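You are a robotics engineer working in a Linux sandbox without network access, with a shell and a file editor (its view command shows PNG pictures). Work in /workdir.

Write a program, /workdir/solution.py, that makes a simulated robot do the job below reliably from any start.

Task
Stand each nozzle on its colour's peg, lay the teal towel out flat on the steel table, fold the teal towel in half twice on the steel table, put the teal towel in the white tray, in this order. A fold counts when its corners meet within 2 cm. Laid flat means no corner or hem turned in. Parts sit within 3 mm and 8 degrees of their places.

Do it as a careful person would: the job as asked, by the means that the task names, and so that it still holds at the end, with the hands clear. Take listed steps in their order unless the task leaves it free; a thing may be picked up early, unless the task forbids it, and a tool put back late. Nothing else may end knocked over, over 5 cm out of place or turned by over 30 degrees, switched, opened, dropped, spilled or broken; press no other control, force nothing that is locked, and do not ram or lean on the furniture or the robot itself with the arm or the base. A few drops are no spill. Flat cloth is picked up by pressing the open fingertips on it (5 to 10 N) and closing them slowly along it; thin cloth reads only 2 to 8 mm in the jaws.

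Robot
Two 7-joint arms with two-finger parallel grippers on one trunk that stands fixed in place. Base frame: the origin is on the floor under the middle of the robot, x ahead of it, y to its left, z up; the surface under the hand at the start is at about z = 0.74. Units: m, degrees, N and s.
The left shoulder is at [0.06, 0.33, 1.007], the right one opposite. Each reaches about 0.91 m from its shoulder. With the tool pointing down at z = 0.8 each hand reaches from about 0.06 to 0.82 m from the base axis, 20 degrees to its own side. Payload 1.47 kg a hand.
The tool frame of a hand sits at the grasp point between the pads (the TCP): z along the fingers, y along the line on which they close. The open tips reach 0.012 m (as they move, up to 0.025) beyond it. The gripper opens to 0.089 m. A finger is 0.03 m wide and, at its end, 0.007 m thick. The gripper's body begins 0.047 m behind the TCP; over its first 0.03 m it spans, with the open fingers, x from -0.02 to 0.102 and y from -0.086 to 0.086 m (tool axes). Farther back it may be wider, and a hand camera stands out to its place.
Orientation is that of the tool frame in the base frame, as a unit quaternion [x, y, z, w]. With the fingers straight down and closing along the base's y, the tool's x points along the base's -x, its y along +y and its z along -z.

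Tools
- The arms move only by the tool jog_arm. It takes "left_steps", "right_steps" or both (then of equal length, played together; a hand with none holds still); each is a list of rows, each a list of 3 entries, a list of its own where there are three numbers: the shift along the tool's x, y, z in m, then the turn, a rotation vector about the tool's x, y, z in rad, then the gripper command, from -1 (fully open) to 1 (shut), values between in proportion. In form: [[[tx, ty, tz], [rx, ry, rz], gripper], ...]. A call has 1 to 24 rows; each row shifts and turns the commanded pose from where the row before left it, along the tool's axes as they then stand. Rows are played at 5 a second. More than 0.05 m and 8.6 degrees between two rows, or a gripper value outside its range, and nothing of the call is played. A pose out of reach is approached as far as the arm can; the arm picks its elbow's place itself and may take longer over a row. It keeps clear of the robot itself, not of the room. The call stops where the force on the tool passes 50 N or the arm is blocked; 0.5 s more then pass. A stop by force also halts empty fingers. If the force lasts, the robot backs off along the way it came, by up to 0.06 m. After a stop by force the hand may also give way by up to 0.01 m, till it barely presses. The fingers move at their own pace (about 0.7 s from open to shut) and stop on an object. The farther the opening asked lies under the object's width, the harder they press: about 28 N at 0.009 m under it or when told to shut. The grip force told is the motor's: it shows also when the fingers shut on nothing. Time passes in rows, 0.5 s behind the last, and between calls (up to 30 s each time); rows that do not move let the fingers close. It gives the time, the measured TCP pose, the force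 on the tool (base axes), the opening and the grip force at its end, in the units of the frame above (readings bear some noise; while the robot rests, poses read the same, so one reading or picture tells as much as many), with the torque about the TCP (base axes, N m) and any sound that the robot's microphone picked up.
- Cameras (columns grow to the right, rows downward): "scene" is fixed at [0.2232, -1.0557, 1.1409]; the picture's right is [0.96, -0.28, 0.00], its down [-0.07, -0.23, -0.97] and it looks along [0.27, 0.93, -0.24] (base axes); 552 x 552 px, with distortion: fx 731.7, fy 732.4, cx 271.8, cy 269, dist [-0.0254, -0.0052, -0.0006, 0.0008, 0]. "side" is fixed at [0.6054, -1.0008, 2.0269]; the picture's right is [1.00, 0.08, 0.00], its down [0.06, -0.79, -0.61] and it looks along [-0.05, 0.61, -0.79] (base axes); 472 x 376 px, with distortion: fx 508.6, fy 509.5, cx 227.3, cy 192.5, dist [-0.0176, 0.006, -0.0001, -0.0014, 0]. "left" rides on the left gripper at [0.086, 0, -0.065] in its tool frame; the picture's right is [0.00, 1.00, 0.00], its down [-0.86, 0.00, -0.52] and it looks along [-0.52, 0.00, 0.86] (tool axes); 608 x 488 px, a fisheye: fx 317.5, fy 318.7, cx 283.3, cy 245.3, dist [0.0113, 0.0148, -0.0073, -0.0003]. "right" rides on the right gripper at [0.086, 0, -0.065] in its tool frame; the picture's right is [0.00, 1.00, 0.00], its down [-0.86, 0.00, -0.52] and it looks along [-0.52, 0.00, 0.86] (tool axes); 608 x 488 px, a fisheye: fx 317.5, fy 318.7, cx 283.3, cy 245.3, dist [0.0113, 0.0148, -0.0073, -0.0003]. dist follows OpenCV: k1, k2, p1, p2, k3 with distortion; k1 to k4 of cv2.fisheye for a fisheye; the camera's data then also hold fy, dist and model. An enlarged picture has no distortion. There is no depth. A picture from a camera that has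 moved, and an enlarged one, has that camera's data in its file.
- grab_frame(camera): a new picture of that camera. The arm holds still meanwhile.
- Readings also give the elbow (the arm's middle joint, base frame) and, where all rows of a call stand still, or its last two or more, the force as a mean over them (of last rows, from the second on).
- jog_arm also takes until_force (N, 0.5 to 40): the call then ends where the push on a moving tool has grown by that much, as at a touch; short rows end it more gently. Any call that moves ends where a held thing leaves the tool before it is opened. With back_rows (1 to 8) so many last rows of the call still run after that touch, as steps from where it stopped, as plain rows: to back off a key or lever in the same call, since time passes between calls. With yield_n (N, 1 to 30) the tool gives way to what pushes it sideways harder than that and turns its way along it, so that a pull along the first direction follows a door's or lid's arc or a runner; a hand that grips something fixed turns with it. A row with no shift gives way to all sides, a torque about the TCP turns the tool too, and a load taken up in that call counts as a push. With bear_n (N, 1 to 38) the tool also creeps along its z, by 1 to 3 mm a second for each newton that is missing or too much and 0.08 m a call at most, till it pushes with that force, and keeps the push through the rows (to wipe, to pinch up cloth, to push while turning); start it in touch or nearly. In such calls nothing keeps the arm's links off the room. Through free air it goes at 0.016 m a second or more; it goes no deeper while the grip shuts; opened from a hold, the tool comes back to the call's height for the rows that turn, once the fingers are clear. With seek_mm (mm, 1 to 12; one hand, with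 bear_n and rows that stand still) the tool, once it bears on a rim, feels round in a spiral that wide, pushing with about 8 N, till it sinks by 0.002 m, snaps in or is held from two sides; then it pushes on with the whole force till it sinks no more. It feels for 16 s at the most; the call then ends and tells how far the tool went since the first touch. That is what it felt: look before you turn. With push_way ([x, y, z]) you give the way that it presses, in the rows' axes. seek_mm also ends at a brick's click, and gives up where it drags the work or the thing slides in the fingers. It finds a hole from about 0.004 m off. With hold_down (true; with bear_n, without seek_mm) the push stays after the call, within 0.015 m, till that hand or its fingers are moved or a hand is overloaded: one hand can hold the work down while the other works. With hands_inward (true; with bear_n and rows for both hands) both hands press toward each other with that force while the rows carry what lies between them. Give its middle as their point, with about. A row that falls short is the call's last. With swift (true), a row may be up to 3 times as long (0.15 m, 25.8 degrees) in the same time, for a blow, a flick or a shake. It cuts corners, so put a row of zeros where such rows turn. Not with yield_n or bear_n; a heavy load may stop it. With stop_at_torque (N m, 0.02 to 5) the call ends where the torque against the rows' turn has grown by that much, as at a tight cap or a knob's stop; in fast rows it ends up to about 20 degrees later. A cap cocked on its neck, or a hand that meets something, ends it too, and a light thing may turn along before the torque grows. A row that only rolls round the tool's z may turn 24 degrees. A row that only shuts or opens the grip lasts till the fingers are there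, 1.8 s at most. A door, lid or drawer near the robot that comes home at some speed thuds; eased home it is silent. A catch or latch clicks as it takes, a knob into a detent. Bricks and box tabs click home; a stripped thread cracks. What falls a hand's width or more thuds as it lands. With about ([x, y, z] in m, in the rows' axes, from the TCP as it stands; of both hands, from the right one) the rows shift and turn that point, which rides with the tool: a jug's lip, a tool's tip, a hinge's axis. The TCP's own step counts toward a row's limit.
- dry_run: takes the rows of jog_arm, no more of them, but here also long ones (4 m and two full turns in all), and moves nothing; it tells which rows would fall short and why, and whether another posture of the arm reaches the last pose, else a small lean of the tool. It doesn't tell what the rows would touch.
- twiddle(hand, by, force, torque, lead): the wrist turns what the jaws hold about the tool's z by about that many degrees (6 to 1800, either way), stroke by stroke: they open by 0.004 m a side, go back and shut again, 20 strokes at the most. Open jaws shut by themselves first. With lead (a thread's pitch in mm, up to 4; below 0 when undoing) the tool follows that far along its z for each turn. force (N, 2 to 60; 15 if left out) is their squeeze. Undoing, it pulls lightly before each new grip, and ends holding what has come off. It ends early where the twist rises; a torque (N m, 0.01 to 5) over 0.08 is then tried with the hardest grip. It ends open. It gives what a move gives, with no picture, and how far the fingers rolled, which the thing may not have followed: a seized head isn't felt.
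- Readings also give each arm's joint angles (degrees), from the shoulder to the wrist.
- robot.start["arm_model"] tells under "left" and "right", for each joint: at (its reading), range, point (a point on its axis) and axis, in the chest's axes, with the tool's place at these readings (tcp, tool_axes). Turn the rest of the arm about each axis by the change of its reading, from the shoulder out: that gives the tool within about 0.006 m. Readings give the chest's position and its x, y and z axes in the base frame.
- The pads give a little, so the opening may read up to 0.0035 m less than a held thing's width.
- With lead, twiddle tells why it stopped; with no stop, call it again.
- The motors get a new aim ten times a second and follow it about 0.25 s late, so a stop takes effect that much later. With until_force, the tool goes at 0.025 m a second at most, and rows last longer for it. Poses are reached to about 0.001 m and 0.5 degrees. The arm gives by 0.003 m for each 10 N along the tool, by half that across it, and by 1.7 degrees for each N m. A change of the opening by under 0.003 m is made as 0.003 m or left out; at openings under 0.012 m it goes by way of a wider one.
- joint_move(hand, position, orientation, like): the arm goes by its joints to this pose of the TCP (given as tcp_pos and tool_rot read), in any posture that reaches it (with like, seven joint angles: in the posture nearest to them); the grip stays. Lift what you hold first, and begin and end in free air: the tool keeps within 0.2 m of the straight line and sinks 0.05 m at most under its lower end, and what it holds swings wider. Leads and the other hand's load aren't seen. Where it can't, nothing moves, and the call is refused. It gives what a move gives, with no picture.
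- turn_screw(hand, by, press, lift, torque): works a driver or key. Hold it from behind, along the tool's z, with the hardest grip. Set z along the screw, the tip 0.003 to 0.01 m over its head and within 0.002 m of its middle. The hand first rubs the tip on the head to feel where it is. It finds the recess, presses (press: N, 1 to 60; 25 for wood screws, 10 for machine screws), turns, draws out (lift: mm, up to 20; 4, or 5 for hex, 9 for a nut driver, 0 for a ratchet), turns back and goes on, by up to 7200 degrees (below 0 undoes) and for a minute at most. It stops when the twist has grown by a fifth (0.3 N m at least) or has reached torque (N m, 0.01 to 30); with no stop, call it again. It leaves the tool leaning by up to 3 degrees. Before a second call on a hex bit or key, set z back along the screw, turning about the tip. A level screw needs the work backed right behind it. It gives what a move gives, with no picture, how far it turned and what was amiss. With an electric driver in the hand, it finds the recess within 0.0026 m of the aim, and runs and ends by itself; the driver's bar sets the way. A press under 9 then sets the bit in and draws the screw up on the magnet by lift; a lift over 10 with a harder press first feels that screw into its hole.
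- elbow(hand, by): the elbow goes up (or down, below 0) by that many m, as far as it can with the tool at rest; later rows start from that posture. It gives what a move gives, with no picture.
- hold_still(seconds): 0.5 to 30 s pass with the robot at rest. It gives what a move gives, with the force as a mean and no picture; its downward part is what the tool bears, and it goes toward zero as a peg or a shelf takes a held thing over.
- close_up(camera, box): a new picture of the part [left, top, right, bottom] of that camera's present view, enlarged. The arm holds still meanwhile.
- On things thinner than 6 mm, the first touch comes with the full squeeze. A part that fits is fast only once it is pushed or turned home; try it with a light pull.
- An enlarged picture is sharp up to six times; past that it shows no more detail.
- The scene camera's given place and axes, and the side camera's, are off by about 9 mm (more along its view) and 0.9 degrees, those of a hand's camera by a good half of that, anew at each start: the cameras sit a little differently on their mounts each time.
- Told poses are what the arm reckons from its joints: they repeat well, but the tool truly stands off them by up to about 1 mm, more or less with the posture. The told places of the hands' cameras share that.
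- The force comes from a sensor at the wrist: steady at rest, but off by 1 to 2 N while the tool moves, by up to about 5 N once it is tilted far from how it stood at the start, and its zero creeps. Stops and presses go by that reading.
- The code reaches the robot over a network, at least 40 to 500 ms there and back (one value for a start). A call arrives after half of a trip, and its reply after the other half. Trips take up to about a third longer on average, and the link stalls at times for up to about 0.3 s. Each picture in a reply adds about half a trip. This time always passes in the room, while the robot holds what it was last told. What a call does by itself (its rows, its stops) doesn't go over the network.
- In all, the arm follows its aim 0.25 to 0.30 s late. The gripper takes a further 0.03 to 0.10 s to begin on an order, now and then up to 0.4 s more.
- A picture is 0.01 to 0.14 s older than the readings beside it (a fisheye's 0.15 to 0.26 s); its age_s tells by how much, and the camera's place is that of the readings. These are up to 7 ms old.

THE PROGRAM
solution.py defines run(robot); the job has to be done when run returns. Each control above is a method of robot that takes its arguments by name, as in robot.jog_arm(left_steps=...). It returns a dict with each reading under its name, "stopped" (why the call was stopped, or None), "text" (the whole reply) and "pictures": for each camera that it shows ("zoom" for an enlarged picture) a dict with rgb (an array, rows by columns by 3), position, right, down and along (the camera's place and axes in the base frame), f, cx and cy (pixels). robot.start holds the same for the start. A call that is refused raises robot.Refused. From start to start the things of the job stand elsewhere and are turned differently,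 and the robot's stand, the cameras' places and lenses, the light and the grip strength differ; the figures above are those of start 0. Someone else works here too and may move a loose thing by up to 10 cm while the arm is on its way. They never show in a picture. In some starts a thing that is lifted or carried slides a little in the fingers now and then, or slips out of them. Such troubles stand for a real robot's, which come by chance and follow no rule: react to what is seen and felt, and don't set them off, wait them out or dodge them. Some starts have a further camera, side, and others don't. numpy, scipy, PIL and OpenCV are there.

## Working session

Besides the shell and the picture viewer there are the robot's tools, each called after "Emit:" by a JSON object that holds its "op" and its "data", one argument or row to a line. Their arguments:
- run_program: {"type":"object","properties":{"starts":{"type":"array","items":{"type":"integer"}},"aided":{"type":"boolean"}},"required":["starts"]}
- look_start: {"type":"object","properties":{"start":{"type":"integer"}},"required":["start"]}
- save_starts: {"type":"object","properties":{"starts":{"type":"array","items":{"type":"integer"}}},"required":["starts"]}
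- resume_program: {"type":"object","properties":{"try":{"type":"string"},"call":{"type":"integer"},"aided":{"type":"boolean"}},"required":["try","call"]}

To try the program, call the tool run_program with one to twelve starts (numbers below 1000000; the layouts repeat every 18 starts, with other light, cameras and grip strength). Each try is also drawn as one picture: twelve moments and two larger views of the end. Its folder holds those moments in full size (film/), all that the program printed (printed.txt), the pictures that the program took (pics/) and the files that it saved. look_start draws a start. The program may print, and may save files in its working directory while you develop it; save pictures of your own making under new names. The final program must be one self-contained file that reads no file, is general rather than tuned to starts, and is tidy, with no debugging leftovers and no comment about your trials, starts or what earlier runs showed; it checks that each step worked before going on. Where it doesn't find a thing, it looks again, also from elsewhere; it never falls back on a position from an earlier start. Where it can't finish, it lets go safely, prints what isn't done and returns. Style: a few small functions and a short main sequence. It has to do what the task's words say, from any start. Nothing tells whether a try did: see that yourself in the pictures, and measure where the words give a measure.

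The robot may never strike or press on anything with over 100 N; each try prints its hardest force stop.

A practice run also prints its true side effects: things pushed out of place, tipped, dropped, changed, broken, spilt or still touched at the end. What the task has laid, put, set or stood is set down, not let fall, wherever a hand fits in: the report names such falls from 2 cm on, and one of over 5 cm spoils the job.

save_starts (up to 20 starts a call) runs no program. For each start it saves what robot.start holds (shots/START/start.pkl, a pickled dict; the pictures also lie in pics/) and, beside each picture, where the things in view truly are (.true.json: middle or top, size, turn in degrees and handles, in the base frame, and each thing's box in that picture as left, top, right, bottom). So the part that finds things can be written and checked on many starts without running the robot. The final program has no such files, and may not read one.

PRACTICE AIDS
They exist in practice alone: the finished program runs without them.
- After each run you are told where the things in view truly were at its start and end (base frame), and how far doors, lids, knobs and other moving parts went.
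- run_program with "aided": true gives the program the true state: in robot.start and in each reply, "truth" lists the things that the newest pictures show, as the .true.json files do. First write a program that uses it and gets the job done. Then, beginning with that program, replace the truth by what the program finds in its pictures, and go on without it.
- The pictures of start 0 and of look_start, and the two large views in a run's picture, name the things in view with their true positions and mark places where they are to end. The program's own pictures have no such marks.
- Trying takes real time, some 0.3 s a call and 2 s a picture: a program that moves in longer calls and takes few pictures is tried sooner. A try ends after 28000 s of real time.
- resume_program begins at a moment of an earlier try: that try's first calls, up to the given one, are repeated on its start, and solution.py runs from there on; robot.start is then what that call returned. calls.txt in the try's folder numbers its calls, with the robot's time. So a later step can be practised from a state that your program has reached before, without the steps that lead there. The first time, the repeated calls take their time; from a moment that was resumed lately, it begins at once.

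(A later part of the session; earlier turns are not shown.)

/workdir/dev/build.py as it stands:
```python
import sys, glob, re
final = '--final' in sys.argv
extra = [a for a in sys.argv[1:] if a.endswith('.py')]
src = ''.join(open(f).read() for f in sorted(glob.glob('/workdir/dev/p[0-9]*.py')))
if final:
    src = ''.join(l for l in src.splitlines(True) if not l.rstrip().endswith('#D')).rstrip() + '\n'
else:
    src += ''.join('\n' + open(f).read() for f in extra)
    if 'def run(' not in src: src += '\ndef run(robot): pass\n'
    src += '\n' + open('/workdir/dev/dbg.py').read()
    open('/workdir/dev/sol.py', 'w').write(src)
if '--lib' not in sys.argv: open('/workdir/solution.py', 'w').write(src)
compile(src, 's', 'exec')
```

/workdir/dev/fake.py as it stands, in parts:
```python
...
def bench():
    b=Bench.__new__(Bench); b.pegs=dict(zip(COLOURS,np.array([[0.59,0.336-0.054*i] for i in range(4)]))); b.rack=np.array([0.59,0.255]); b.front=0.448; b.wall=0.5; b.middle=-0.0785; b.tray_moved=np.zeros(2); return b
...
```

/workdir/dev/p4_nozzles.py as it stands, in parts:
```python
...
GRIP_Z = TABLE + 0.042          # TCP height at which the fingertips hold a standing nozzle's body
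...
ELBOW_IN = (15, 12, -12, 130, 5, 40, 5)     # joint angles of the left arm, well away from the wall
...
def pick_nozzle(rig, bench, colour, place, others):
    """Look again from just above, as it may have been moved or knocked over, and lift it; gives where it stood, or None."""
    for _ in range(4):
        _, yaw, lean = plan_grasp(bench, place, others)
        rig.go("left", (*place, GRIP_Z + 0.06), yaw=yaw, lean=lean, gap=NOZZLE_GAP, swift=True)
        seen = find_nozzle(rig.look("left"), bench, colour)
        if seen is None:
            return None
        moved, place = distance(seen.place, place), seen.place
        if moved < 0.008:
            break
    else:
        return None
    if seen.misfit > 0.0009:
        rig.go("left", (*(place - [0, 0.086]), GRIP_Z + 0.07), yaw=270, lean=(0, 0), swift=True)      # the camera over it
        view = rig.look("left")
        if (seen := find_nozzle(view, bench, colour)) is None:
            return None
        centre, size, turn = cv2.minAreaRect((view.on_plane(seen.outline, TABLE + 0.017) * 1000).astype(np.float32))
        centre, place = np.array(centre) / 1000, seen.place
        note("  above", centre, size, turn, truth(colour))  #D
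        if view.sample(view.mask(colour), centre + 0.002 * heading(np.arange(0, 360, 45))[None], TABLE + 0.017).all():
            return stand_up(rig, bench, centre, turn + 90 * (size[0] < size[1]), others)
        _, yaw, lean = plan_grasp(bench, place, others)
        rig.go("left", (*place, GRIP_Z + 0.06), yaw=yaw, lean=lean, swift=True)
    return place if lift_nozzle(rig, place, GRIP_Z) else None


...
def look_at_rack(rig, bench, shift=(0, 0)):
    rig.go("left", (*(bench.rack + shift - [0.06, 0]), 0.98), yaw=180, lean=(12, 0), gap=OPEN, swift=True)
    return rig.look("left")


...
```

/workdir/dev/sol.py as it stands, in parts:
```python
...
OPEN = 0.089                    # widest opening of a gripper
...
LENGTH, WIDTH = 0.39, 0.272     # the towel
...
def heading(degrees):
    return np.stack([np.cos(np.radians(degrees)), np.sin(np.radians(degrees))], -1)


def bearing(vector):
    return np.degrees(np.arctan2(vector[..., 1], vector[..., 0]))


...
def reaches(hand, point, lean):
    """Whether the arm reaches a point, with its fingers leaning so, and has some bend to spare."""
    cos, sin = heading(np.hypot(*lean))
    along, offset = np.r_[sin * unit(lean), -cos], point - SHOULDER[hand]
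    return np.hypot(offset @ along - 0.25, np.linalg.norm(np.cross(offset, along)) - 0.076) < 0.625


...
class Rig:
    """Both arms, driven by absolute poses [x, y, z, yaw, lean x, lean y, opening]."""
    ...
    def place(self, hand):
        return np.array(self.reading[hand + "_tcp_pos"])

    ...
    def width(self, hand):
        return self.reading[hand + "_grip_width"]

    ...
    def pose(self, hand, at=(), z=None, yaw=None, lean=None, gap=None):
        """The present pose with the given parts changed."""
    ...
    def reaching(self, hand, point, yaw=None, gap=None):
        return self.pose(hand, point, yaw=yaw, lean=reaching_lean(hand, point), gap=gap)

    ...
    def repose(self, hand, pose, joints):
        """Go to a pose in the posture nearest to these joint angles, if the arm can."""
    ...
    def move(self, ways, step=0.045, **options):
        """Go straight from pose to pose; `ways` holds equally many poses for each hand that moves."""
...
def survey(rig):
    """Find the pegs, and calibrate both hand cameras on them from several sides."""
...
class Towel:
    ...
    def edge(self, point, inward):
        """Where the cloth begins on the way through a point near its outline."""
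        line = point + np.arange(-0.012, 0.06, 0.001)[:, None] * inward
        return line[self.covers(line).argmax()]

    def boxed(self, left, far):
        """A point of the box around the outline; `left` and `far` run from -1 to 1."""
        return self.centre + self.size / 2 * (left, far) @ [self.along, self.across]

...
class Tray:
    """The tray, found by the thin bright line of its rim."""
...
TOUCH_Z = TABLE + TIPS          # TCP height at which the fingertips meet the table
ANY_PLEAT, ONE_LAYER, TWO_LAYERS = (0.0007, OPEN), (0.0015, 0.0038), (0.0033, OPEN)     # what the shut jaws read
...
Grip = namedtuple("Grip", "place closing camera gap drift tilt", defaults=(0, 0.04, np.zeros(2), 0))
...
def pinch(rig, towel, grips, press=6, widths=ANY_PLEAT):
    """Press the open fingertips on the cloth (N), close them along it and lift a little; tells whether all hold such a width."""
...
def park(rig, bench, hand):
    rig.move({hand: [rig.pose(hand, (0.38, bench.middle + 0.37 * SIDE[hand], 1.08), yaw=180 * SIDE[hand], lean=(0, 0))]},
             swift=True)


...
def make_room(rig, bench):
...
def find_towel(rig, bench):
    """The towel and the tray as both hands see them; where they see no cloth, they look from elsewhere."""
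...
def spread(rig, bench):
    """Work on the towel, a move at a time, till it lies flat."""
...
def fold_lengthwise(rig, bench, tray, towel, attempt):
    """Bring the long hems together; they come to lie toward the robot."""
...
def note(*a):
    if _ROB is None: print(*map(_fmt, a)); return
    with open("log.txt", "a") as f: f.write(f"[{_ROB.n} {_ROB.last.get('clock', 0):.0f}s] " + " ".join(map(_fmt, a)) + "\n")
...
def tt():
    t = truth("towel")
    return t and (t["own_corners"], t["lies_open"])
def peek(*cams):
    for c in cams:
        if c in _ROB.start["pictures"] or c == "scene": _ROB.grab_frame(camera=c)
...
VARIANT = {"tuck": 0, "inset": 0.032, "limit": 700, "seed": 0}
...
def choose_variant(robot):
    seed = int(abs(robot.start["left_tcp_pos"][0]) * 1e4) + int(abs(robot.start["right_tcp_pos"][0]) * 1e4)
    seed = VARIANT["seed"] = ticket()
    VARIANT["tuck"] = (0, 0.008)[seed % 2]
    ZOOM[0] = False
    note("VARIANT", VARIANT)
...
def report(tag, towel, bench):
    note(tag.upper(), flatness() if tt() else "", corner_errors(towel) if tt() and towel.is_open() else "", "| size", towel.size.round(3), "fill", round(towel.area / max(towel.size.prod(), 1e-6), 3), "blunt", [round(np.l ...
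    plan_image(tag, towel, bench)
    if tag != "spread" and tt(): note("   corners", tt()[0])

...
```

View /workdir/pics/v.png

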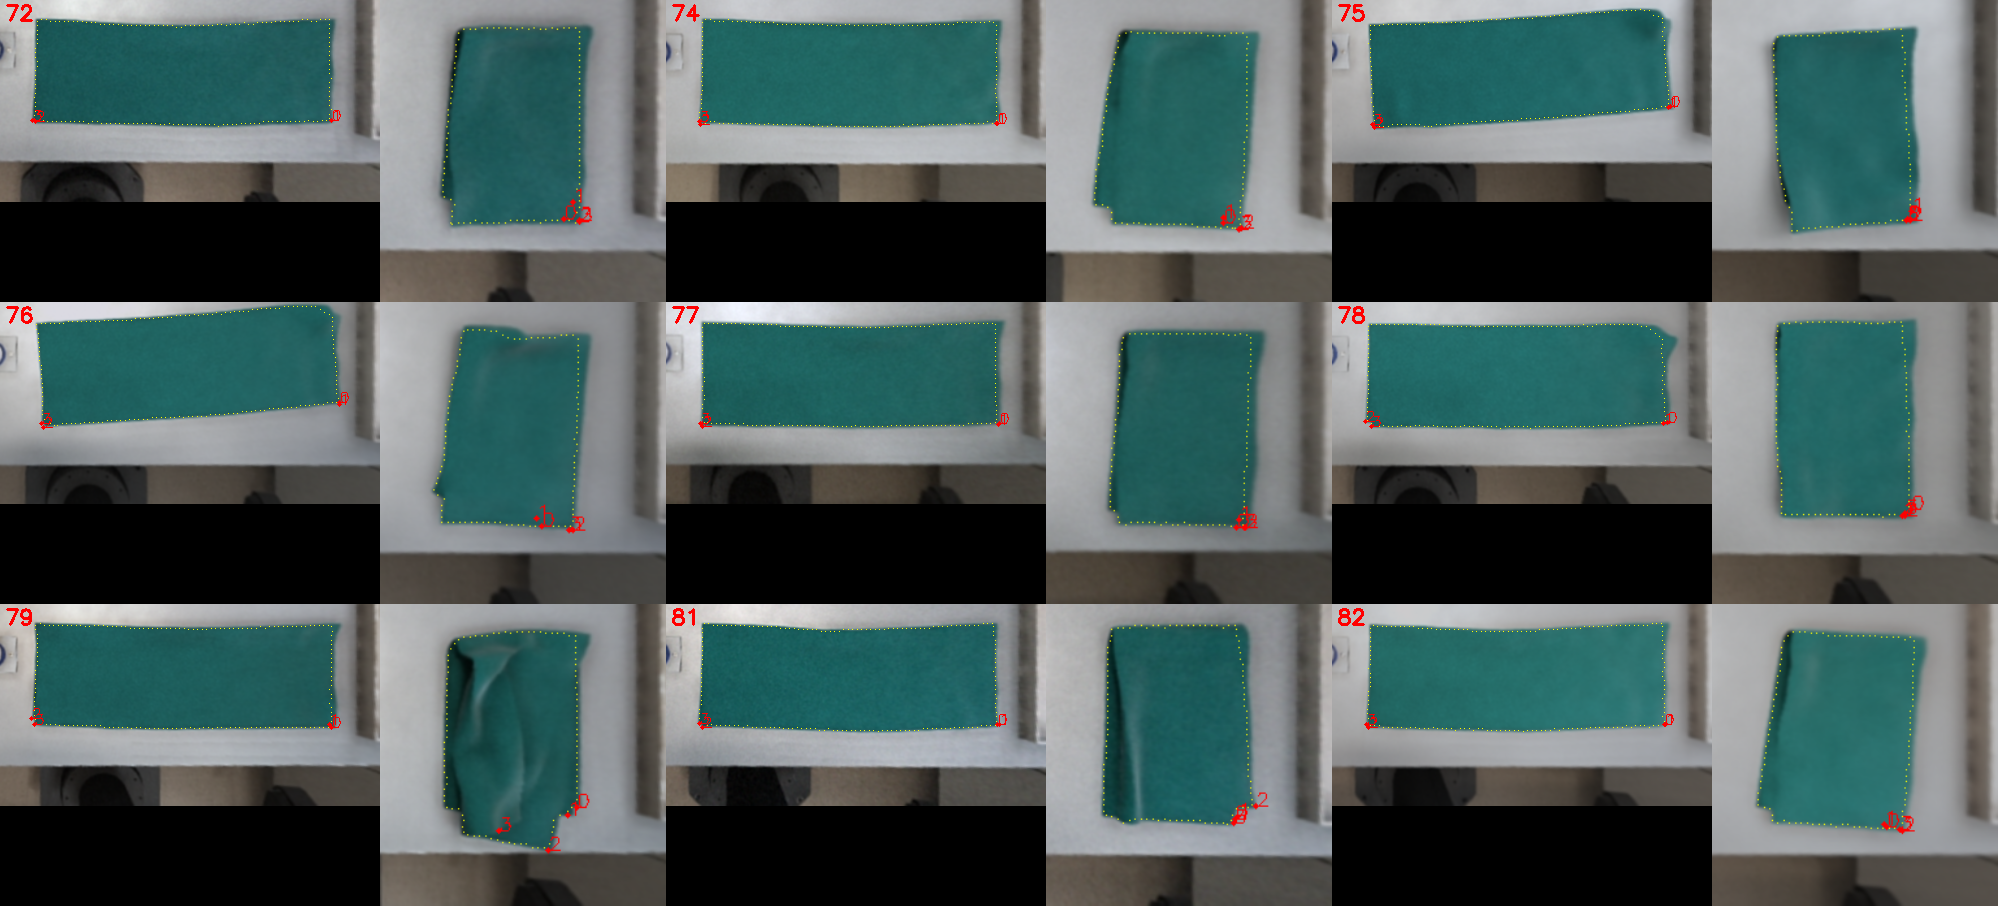

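```bash
cd /workdir/runs; sed -n '/FOLD2/,/first/p' 039_start81/log.txt | grep -v -e corners -e tray | cut -c1-170 | head -24; for s in 72 74 75 76 77 78 82; do sed -n '/FOLD2/,$p' 039_start$s/log.txt | grep -e press -e closed -e lifted -e drawn | cut -d']' -f2- | tr -d '\n' | cut -c1-220; echo; done; echo; sed -n '/FOLD1/,/FOLD2/p' 039_start79/log.txt | cut -c1-170
```

```text
[204 389s] FOLD2 sides 4 29 | 22 5 | 26 8 z[2, 1, 3, 3] open 0.28  | size [0.204,0.152] fill 0.927 blunt  flaws [35,31,11,15,11]
[209 399s]   changed right 0.0083
[211 403s]   press [[[0.521,-0.184,0.764,-90.0,0.0,0.0,0.03],6.2]]
[212 405s]   closed [[0.0013,[1.6,0.0,7.9]]]
[212 405s]   thin [0.0013]
[217 412s] END sides 4 28 | 22 4 | 25 8 z[2, 1, 3, 3] open 0.28  | size [0.203,0.152] fill 0.937 blunt  flaws [37,26,4,11,21]
[225 427s]   changed right 0.0244
[227 431s]   press [[[0.519,-0.183,0.764,-90.0,0.0,0.0,0.03],5.1]]
[228 433s]   closed [[0.0077,[1.7,0.1,7.8]]]
[229 435s]   lifted [0.]
[229 435s]   thin [0.]
[234 443s] END sides 4 29 | 22 5 | 26 8 z[2, 1, 3, 3] open 0.27  | size [0.205,0.152] fill 0.931 blunt  flaws [37,30,5,11,26]
[242 459s]   changed right 0.0244
[244 463s]   press [[[0.521,-0.185,0.764,-91.169,0.0,0.0,0.03],9.2]]
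[245 465s]   closed [[0.0077,[1.7,-0.3,9.2]]]
[246 467s]   lifted [0.0013]
[246 467s]   thin [0.0013]
[251 476s] END sides 4 28 | 22 4 | 25 8 z[2, 1, 3, 3] open 0.28  | size [0.204,0.154] fill 0.924 blunt  flaws [25,21,6,5]
[259 491s]   changed right 0.0161
[261 496s]   press [[[0.52,-0.182,0.769,-90.0,0.081,0.081,0.03],1.8]]
[262 498s]   closed [[0.0024,[1.6,0.1,7.1]]]
[262 498s]   thin [0.0024]
[267 506s] END sides 3 33 | 25 5 | 28 8 z[2, 1, 5, 2] open 0.27  | size [0.204,0.152] fill 0.911 blunt  flaws [32,35,8,21,9]
[275 520s]   changed right 0.0131
   press [[[0.664,-0.184,0.764,-90.0,0.0,0.0,0.03],3.9]]   closed [[0.0041,[1.4,-1.3,7.0]]]   lifted [0.0041]   drawn [0.0041]

   press [[[0.612,-0.082,0.764,-92.49,0.0,0.0,0.03],6.9]]   closed [[0.0067,[2.5,-0.6,7.8]]]   lifted [0.0065]   drawn [0.0065]

   press [[[0.608,-0.177,0.764,-87.089,0.0,0.0,0.03],3.5]]   closed [[0.0065,[2.1,-0.4,6.2]]]   lifted [0.0061]   drawn [0.0061]

   press [[[0.61,-0.184,0.764,-93.18,0.0,0.0,0.03],7.2]]   closed [[0.0064,[1.9,0.0,7.8]]]   lifted [0.0045]   drawn [0.0048]

   press [[[0.561,-0.188,0.764,-91.79,0.0,0.0,0.03],5.9]]   closed [[0.0081,[1.7,-0.2,8.7]]]   lifted [0.0068]   drawn [0.0068]

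   press [[[0.624,-0.183,0.764,-90.0,0.0,0.0,0.03],7.2]]   closed [[0.0103,[1.8,-0.3,9.2]]]   lifted [0.004]   drawn [0.004]

   press [[[0.512,-0.183,0.764,-93.945,0.0,0.0,0.03],7.5]]   closed [[0.0066,[1.6,-0.3,7.5]]]   lifted [0.0063]   drawn [0.0063]


[239 416s] FOLD1 sides 6 9 | 397 396 | 399 394 z[4, 1, 1, 1] open 0.5  | size [0.398,0.139] fill 0.967 blunt  flaws [7,9,14,13]
[239 416s]    corners [[0.391,-0.226,0.744],[0.396,-0.224,0.741],[0.404,0.173,0.741],[0.396,0.17,0.741]]
[242 421s]   changed right 0.
[244 425s]   press [[[0.449,-0.029,0.76,-180.295,0.0,0.0,0.058],5.7]]
[245 434s]   closed [[0.0064,[-1.5,-1.9,10.8]]]
[246 435s]   lifted [0.0064]
[250 445s]   drawn [0.0048]
[255 450s] FOLD2 sides 13 55 | 42 84 | 54 72 z[1, 5, 1, 4] open 0.28  | size [0.224,0.136] fill 0.909 blunt  flaws [6,37,8,39,45,34]
```

```bash
cd /workdir/runs; sed -n '62,100p' 039_start72/trace.txt | sed 's/ w=[0-9]*//; s/ T\[\[.*//' | cut -c1-330; grep -n -e stand -e above -e bring 039_start72/log.txt | cut -c1-220
```

```text
62 jog_arm t=98.0 {left_steps:1 until_force:5} l:[0.588,0.227,0.7909] F[-0.6,1.2,0.1] g0.0216/25.6 e[0.234,0.285,1.2451] q[16.4,26.9,-5.7,112.0,4.2,41.5,7.9] STOP stopped in row 1 (left hand): the force on the tool changed by as much as was asked; the commanded pose now lies on the row's line, as far along as the tool got | stop
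63 jog_arm t=99.3 {left_steps:1} l:[0.5884,0.2256,0.791] F[0.0,-0.3,0.0] g0.0336/0.0 e[0.2341,0.284,1.244] q[16.5,27.0,-5.7,111.8,4.2,41.5,8.0]
64 jog_arm t=100.5 {left_steps:2} l:[0.5873,0.2259,0.8523] F[-0.1,-0.1,-0.4] g0.0336/0.0 e[0.2069,0.2918,1.2631] q[16.7,20.6,-6.1,110.1,3.0,49.6,8.8]
65 jog_arm t=102.9 {left_steps:4 swift:True} l:[0.5292,0.2534,0.9797] F[0.0,-0.3,-0.2] g0.0888/0.0 e[0.0741,0.332,1.3041] q[17.2,-7.7,-6.8,126.8,-4.2,48.9,12.9]
66 grab_frame t=102.9 {camera:left} 
67 jog_arm t=106.0 {left_steps:7 swift:True} l:[0.7095,0.0639,0.8434] F[0.4,-0.3,0.7] g0.0463/0.1 e[0.314,0.225,1.1209] q[22.6,57.3,-0.9,50.6,0.9,71.8,22.1]
68 grab_frame t=106.0 {camera:left} 
69 jog_arm t=109.1 {left_steps:5 swift:True} l:[0.709,0.0207,0.8486] F[0.3,-0.1,-0.1] g0.0463/0.0 e[0.329,0.2041,1.0229] q[26.3,76.9,-7.7,14.0,7.4,88.7,75.1] | left hand out of reach, approached as far as the arm can: row 3 (row 3: the arm is stretched; short by 0.004 m and 4.0 degrees)
70 grab_frame t=109.1 {camera:left} 
71 jog_arm t=112.0 {left_steps:6 swift:True} l:[0.7123,0.0652,0.8409] F[0.3,-0.5,-0.5] g0.0403/0.1 e[0.3339,0.218,0.9758] q[22.0,85.7,0.8,-1.6,-0.5,96.1,-38.8]
72 jog_arm t=113.2 {left_steps:1} l:[0.7126,0.0645,0.8019] F[0.1,-0.2,-0.3] g0.0403/0.0 e[0.331,0.219,0.952] q[22.1,90.5,0.7,-3.8,-0.5,93.7,-38.6]
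73 jog_arm t=115.6 {left_steps:1 until_force:6} l:[0.7141,0.0637,0.7682] F[0.0,-0.4,0.0] g0.0403/0.1 e[0.3281,0.2211,0.9359] q[22.1,93.6,0.7,-3.9,-0.5,90.6,-38.6]
74 jog_arm t=117.4 {left_steps:2} l:[0.7141,0.0638,0.7681] F[0.3,-0.3,0.0] g0.0211/23.2 e[0.3281,0.2211,0.9359] q[22.1,93.6,0.7,-4.0,-0.5,90.6,-38.6]
75 jog_arm t=118.6 {left_steps:2} l:[0.7121,0.0647,0.8253] F[0.2,-0.4,-0.7] g0.0211/22.6 e[0.3331,0.2191,0.9658] q[22.1,87.8,0.7,-2.7,-0.4,95.3,-38.6]
76 jog_arm t=119.6 {left_steps:19} l:[0.7116,0.0666,0.8254] F[0.2,-0.5,-0.4] g0.0211/22.1 e[0.3329,0.2189,0.9628] q[22.0,88.4,0.7,-3.9,-0.4,95.7,-37.2] | left hand out of reach, approached as far as the arm can: row 1 (row 1: joint 4 at its end (1 is at the shoulder); short by 0.014 m and 6.0 degrees)
77 jog_arm t=120.9 {left_steps:1} l:[0.7116,0.0664,0.8265] F[-0.1,-0.5,-0.1] g0.0343/0.1 e[0.3329,0.2189,0.9628] q[22.0,88.3,0.7,-3.8,-0.4,95.7,-37.2]
78 jog_arm t=122.7 {left_steps:1} l:[0.7115,0.0665,0.8509] F[0.2,-0.4,0.0] g0.0343/0.1 e[0.3348,0.218,0.9809] q[22.0,84.8,0.6,-1.4,-0.4,96.8,-37.2]
79 jog_arm t=125.1 {left_steps:7 swift:True} l:[0.7094,0.0687,0.8551] F[0.3,-0.1,-0.3] g0.0415/0.1 e[0.3351,0.2189,0.979] q[21.9,85.3,0.6,-3.2,-0.4,98.1,-36.3] | left hand out of reach, approached as far as the arm can: row 1 (row 1: joint 4 at its end (1 is at the shoulder); short by 0.037 m and 8.0 degrees)
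80 grab_frame t=125.1 {camera:left} 
81 jog_arm t=127.2 {left_steps:3 swift:True} l:[0.709,0.0727,0.8492] F[0.3,-0.3,-0.2] g0.0607/0.0 e[0.3351,0.2201,0.9749] q[21.7,86.0,0.3,-3.5,-0.5,98.3,-13.4] | left hand out of reach, approached as far as the arm can: row 2 (row 2: joint 4 at its end (1 is at the shoulder); short by 0.006 m and 16.0 degrees)
82 grab_frame t=127.2 {camera:left} 
83 jog_arm t=130.0 {left_steps:6 swift:True} l:[0.7058,0.0148,0.8521] F[0.2,-0.5,-0.2] g0.0456/0.0 e[0.324,0.2011,1.0519] q[26.5,71.2,-2.2,23.9,2.1,84.9,81.9] | left hand out of reach, approached as far as the arm can: row 5 (row 5: the arm is stretched; short by 0.009 m and 13.0 degrees)
84 grab_frame t=130.0 {camera:left} 
85 jog_arm t=133.2 {left_steps:5 swift:True} l:[0.709,0.0769,0.8416] F[0.3,-0.3,0.0] g0.0396/0.1 e[0.3199,0.2502,1.1268] q[14.4,56.3,13.8,53.7,-12.1,71.0,-21.2]
86 jog_arm t=134.2 {left_steps:1} l:[0.7104,0.0766,0.8063] F[0.5,-0.4,1.3] g0.0396/0.1 e[0.3249,0.2491,1.1159] q[14.4,58.6,13.4,55.6,-12.4,66.8,-20.9]
87 jog_arm t=136.4 {left_steps:1 until_force:6} l:[0.7087,0.0766,0.7671] F[0.1,-0.5,-0.1] g0.0396/0.1 e[0.33,0.2478,1.1019] q[14.5,61.5,13.0,56.6,-12.7,63.1,-20.8]
88 jog_arm t=138.0 {left_steps:2} l:[0.7087,0.0766,0.7672] F[0.2,-0.4,0.1] g0.0221/25.1 e[0.33,0.2478,1.1019] q[14.5,61.5,13.0,56.7,-12.8,63.1,-20.7]
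89 jog_arm t=139.6 {left_steps:2} l:[0.7091,0.0772,0.8256] F[0.5,-0.3,-0.2] g0.0115/0.0 e[0.3218,0.2491,1.1221] q[14.5,57.4,13.4,54.3,-12.0,69.5,-21.3] STOP stopped in row 2 (left hand): the held thing left the tool; the commanded pose is now the measured one | stopped in row 2 (left hand): the held thing left the tool; the comm
90 jog_arm t=141.1 {left_steps:1} l:[0.7092,0.0772,0.8257] F[0.4,-0.3,-0.2] g0.0336/0.1 e[0.3218,0.2491,1.1221] q[14.5,57.4,13.4,54.4,-12.0,69.5,-21.3]
91 jog_arm t=142.8 {left_steps:1} l:[0.7092,0.0775,0.8506] F[0.3,-0.5,0.0] g0.0336/0.2 e[0.3201,0.2491,1.1281] q[14.7,56.2,13.5,52.3,-11.7,72.7,-21.5]
92 jog_arm t=145.8 {left_steps:7 swift:True} l:[0.5295,0.2526,0.9798] F[0.2,-0.5,-0.3] g0.0888/0.0 e[0.073,0.3231,1.304] q[3.0,-7.5,6.9,126.5,-1.5,49.2,10.7]
93 grab_frame t=145.8 {camera:left} 
94 jog_arm t=149.5 {left_steps:6 swift:True} l:[0.6445,0.1082,0.8427] F[0.3,-0.7,-0.2] g0.0456/0.1 e[0.2721,0.2709,1.2068] q[13.0,37.7,10.4,85.2,-7.8,57.9,25.5]
95 grab_frame t=149.5 {camera:left} 
96 jog_arm t=152.9 {left_steps:5 swift:True} l:[0.6419,0.0213,0.8521] F[0.4,-0.4,0.0] g0.0456/0.0 e[0.2691,0.208,1.181] q[31.6,44.2,-5.6,72.1,4.4,64.0,115.5]
97 grab_frame t=152.9 {camera:left} 
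98 jog_arm t=155.6 {left_steps:5 swift:True} l:[0.6528,0.1044,0.8416] F[-0.1,-0.9,-0.1] g0.0396/0.0 e[0.279,0.2709,1.1989] q[12.3,39.7,11.7,82.1,-8.9,59.0,13.0]
99 jog_arm t=157.4 {left_steps:1} l:[0.6531,0.1046,0.8037] F[0.2,-0.6,-0.2] g0.0396/0.0 e[0.2891,0.2679,1.1868] q[12.6,42.8,11.0,83.5,-9.4,54.6,13.6]
100 jog_arm t=160.4 {left_steps:1 until_force:6} l:[0.6529,0.1053,0.7678] F[0.1,-0.5,-0.1] g0.0396/0.0 e[0.2992,0.2659,1.173] q[12.9,46.1,10.4,84.1,-10.0,50.7,13.9]
52:[70 109s]   above [0.7092,0.071] [22.6674,25.0813] 29.2875 {name:yellow flow nozzle centre:[0.708,0.072,0.752] size:[0.028,0.028,0.044] yaw:-155. tilt:97 foot_top_z:[0.732,0.773]}
53:[70 109s]   stand up [0.7092,0.071] 119.2875 0.0144
73:[84 130s]   above [0.7043,0.0818] [22.217,25.9234] 42.5362 {name:yellow flow nozzle centre:[0.704,0.082,0.752] size:[0.028,0.028,0.044] yaw:-137. tilt:97 foot_top_z:[0.735,0.77]}
74:[84 130s]   stand up [0.7043,0.0818] 132.5362 0.0145
83:[97 153s]   above [0.6458,0.1064] [21.3363,25.0786] 77.3097 {name:yellow flow nozzle centre:[0.647,0.106,0.752] size:[0.028,0.028,0.044] yaw:-97. tilt:97 foot_top_z:[0.73,0.774]}
84:[97 153s]   stand up [0.6458,0.1064] 167.3097 0.0149
```

```bash
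cd /workdir/dev; python - <<'E'
s=open('p4_nozzles.py').read()
old='''        rig.go("left", (*(place - [0, 0.086]), GRIP_Z + 0.07), yaw=270, lean=(0, 0), swift=True)      # the camera over it
'''
new='''        yaw = 270 if reaches("left", (*(place - [0, 0.086]), GRIP_Z + 0.07), (0, 0)) else 200
        rig.go("left", (*(place + 0.086 * heading(yaw)), GRIP_Z + 0.07), yaw=yaw, lean=(0, 0), swift=True)   # camera over it
'''
assert old in s; s=s.replace(old,new)
old='''    rig.go("left", (*(bench.rack + shift - [0.06, 0]), 0.98), yaw=180, lean=(12, 0), gap=OPEN, swift=True)
'''
new='''    pose = rig.pose("left", (*(bench.rack + shift - [0.06, 0]), 0.98), yaw=180, lean=(12, 0), gap=OPEN)
    if not rig.move({"left": [pose]}, swift=True):
        rig.repose("left", pose, ELBOW_IN)
'''
assert old in s; s=s.replace(old,new)
open('p4_nozzles.py','w').write(s)
E
cat > x5.py <<'E'

def corners(tag, rig, look=True):
    if look: peek("scene")
    if tt():
        c = np.array(tt()[0]); D = np.linalg.norm(c[:, None] - c[None], axis=-1)
        note("X", tag, f"max {D.max()*1000:.0f}", str(((c - rig.place("right")) * 1000).round().astype(int).tolist()).replace(" ", ""), "w", rig.width("right"))

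def draw(rig, bench, end, yaw, log=False, floor=0.0):
    h = LENGTH / 2 + 0.03
    go = lambda sts, step: rig.move({"right": [rig.reaching("right", (x, end[1], TOUCH_Z + z), yaw=-yaw) for x, z in sts]}, step=step)
    if log:
        rig.go("right", z=TOUCH_Z + h, step=0.03); corners("up", rig)
    else:
        go([(bench.front + 0.13, 0.13)], 0.03)
    go([(bench.front + 0.06, h)], 0.035)
    if log: corners("turned", rig)
    go([(bench.front - 0.035, h), (bench.front - 0.035, 0.06)], 0.04)
    if log: corners("low", rig)
    go([(bench.front + 0.03, 0.04)], 0.04)
    go([(end[0] - 0.03, 0.03), (end[0], 0.014)], 0.02)
    corners(f"laid{yaw}", rig)

def release(rig):
    rig.go("right", gap=0.017)
    at = rig.aim["right"][:2] + [0.022, 0]
    rig.move({"right": [rig.pose("right", at, TOUCH_Z + h) for h in (0.04, 0.09)]}, step=0.025)

def scoop(rig, packet, d, gap, tilt):
    inward = -packet.along * np.sign(packet.along[0])
    fold = packet.edge(packet.centre - inward * packet.size[0] / 2, inward)
    grip = Grip(fold + (d - gap / 2) * inward, bearing(inward), 90, gap, gap / 2 * inward, tilt)
    note("X scoop", d, gap, tilt)
    return pinch(rig, packet, {"right": grip}, 9, TWO_LAYERS)

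def run(robot):
    choose_variant(robot); t = VARIANT["seed"]; VARIANT["limit"] = 330
    rig = Rig(robot); bench = survey(rig)
    try:
        make_room(rig, bench)
        towel = spread(rig, bench); tray = Tray(towel.views[1])
    except Unfinished: return
    fold_lengthwise(rig, bench, tray, towel, 0)
    towel, tray = find_towel(rig, bench); report("fold1", towel, bench)
    off, yaw = (-0.012, 0, 0.012, 0.028)[t % 4], (90, 270)[t // 4 % 2]
    note("X off", off, yaw)
    middle = np.mean([towel.edge(towel.boxed(side, 0), -side * towel.along) for side in (1, -1)], 0)
    park(rig, bench, "left")
    if not pinch(rig, towel, {"right": Grip(middle - off * towel.across, bearing(towel.along), gap=0.055)}, 8.5, TWO_LAYERS): return
    end = np.array([bench.front + 0.205, bench.middle - 0.11])
    draw(rig, bench, end, yaw, True)
    draw(rig, bench, end, yaw)
    draw(rig, bench, end, 360 - yaw)
    release(rig)
    scoops = [(0.02, 0.03, 0), (0.028, 0.04, 4), (0.02, 0.035, 5)]
    for k in range(3):
        packet, tray = find_towel(rig, bench); report("fold2", packet, bench); corners("free", rig, False)
        park(rig, bench, "left")
        if scoop(rig, packet, *scoops[(t + k) % 3]):
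            draw(rig, bench, end, 90); release(rig)
    packet, tray = find_towel(rig, bench); report("fold2", packet, bench); corners("free", rig, False)
E
python build.py x5.py; rm -rf /tmp/tickets
```

```text
(no output)
```

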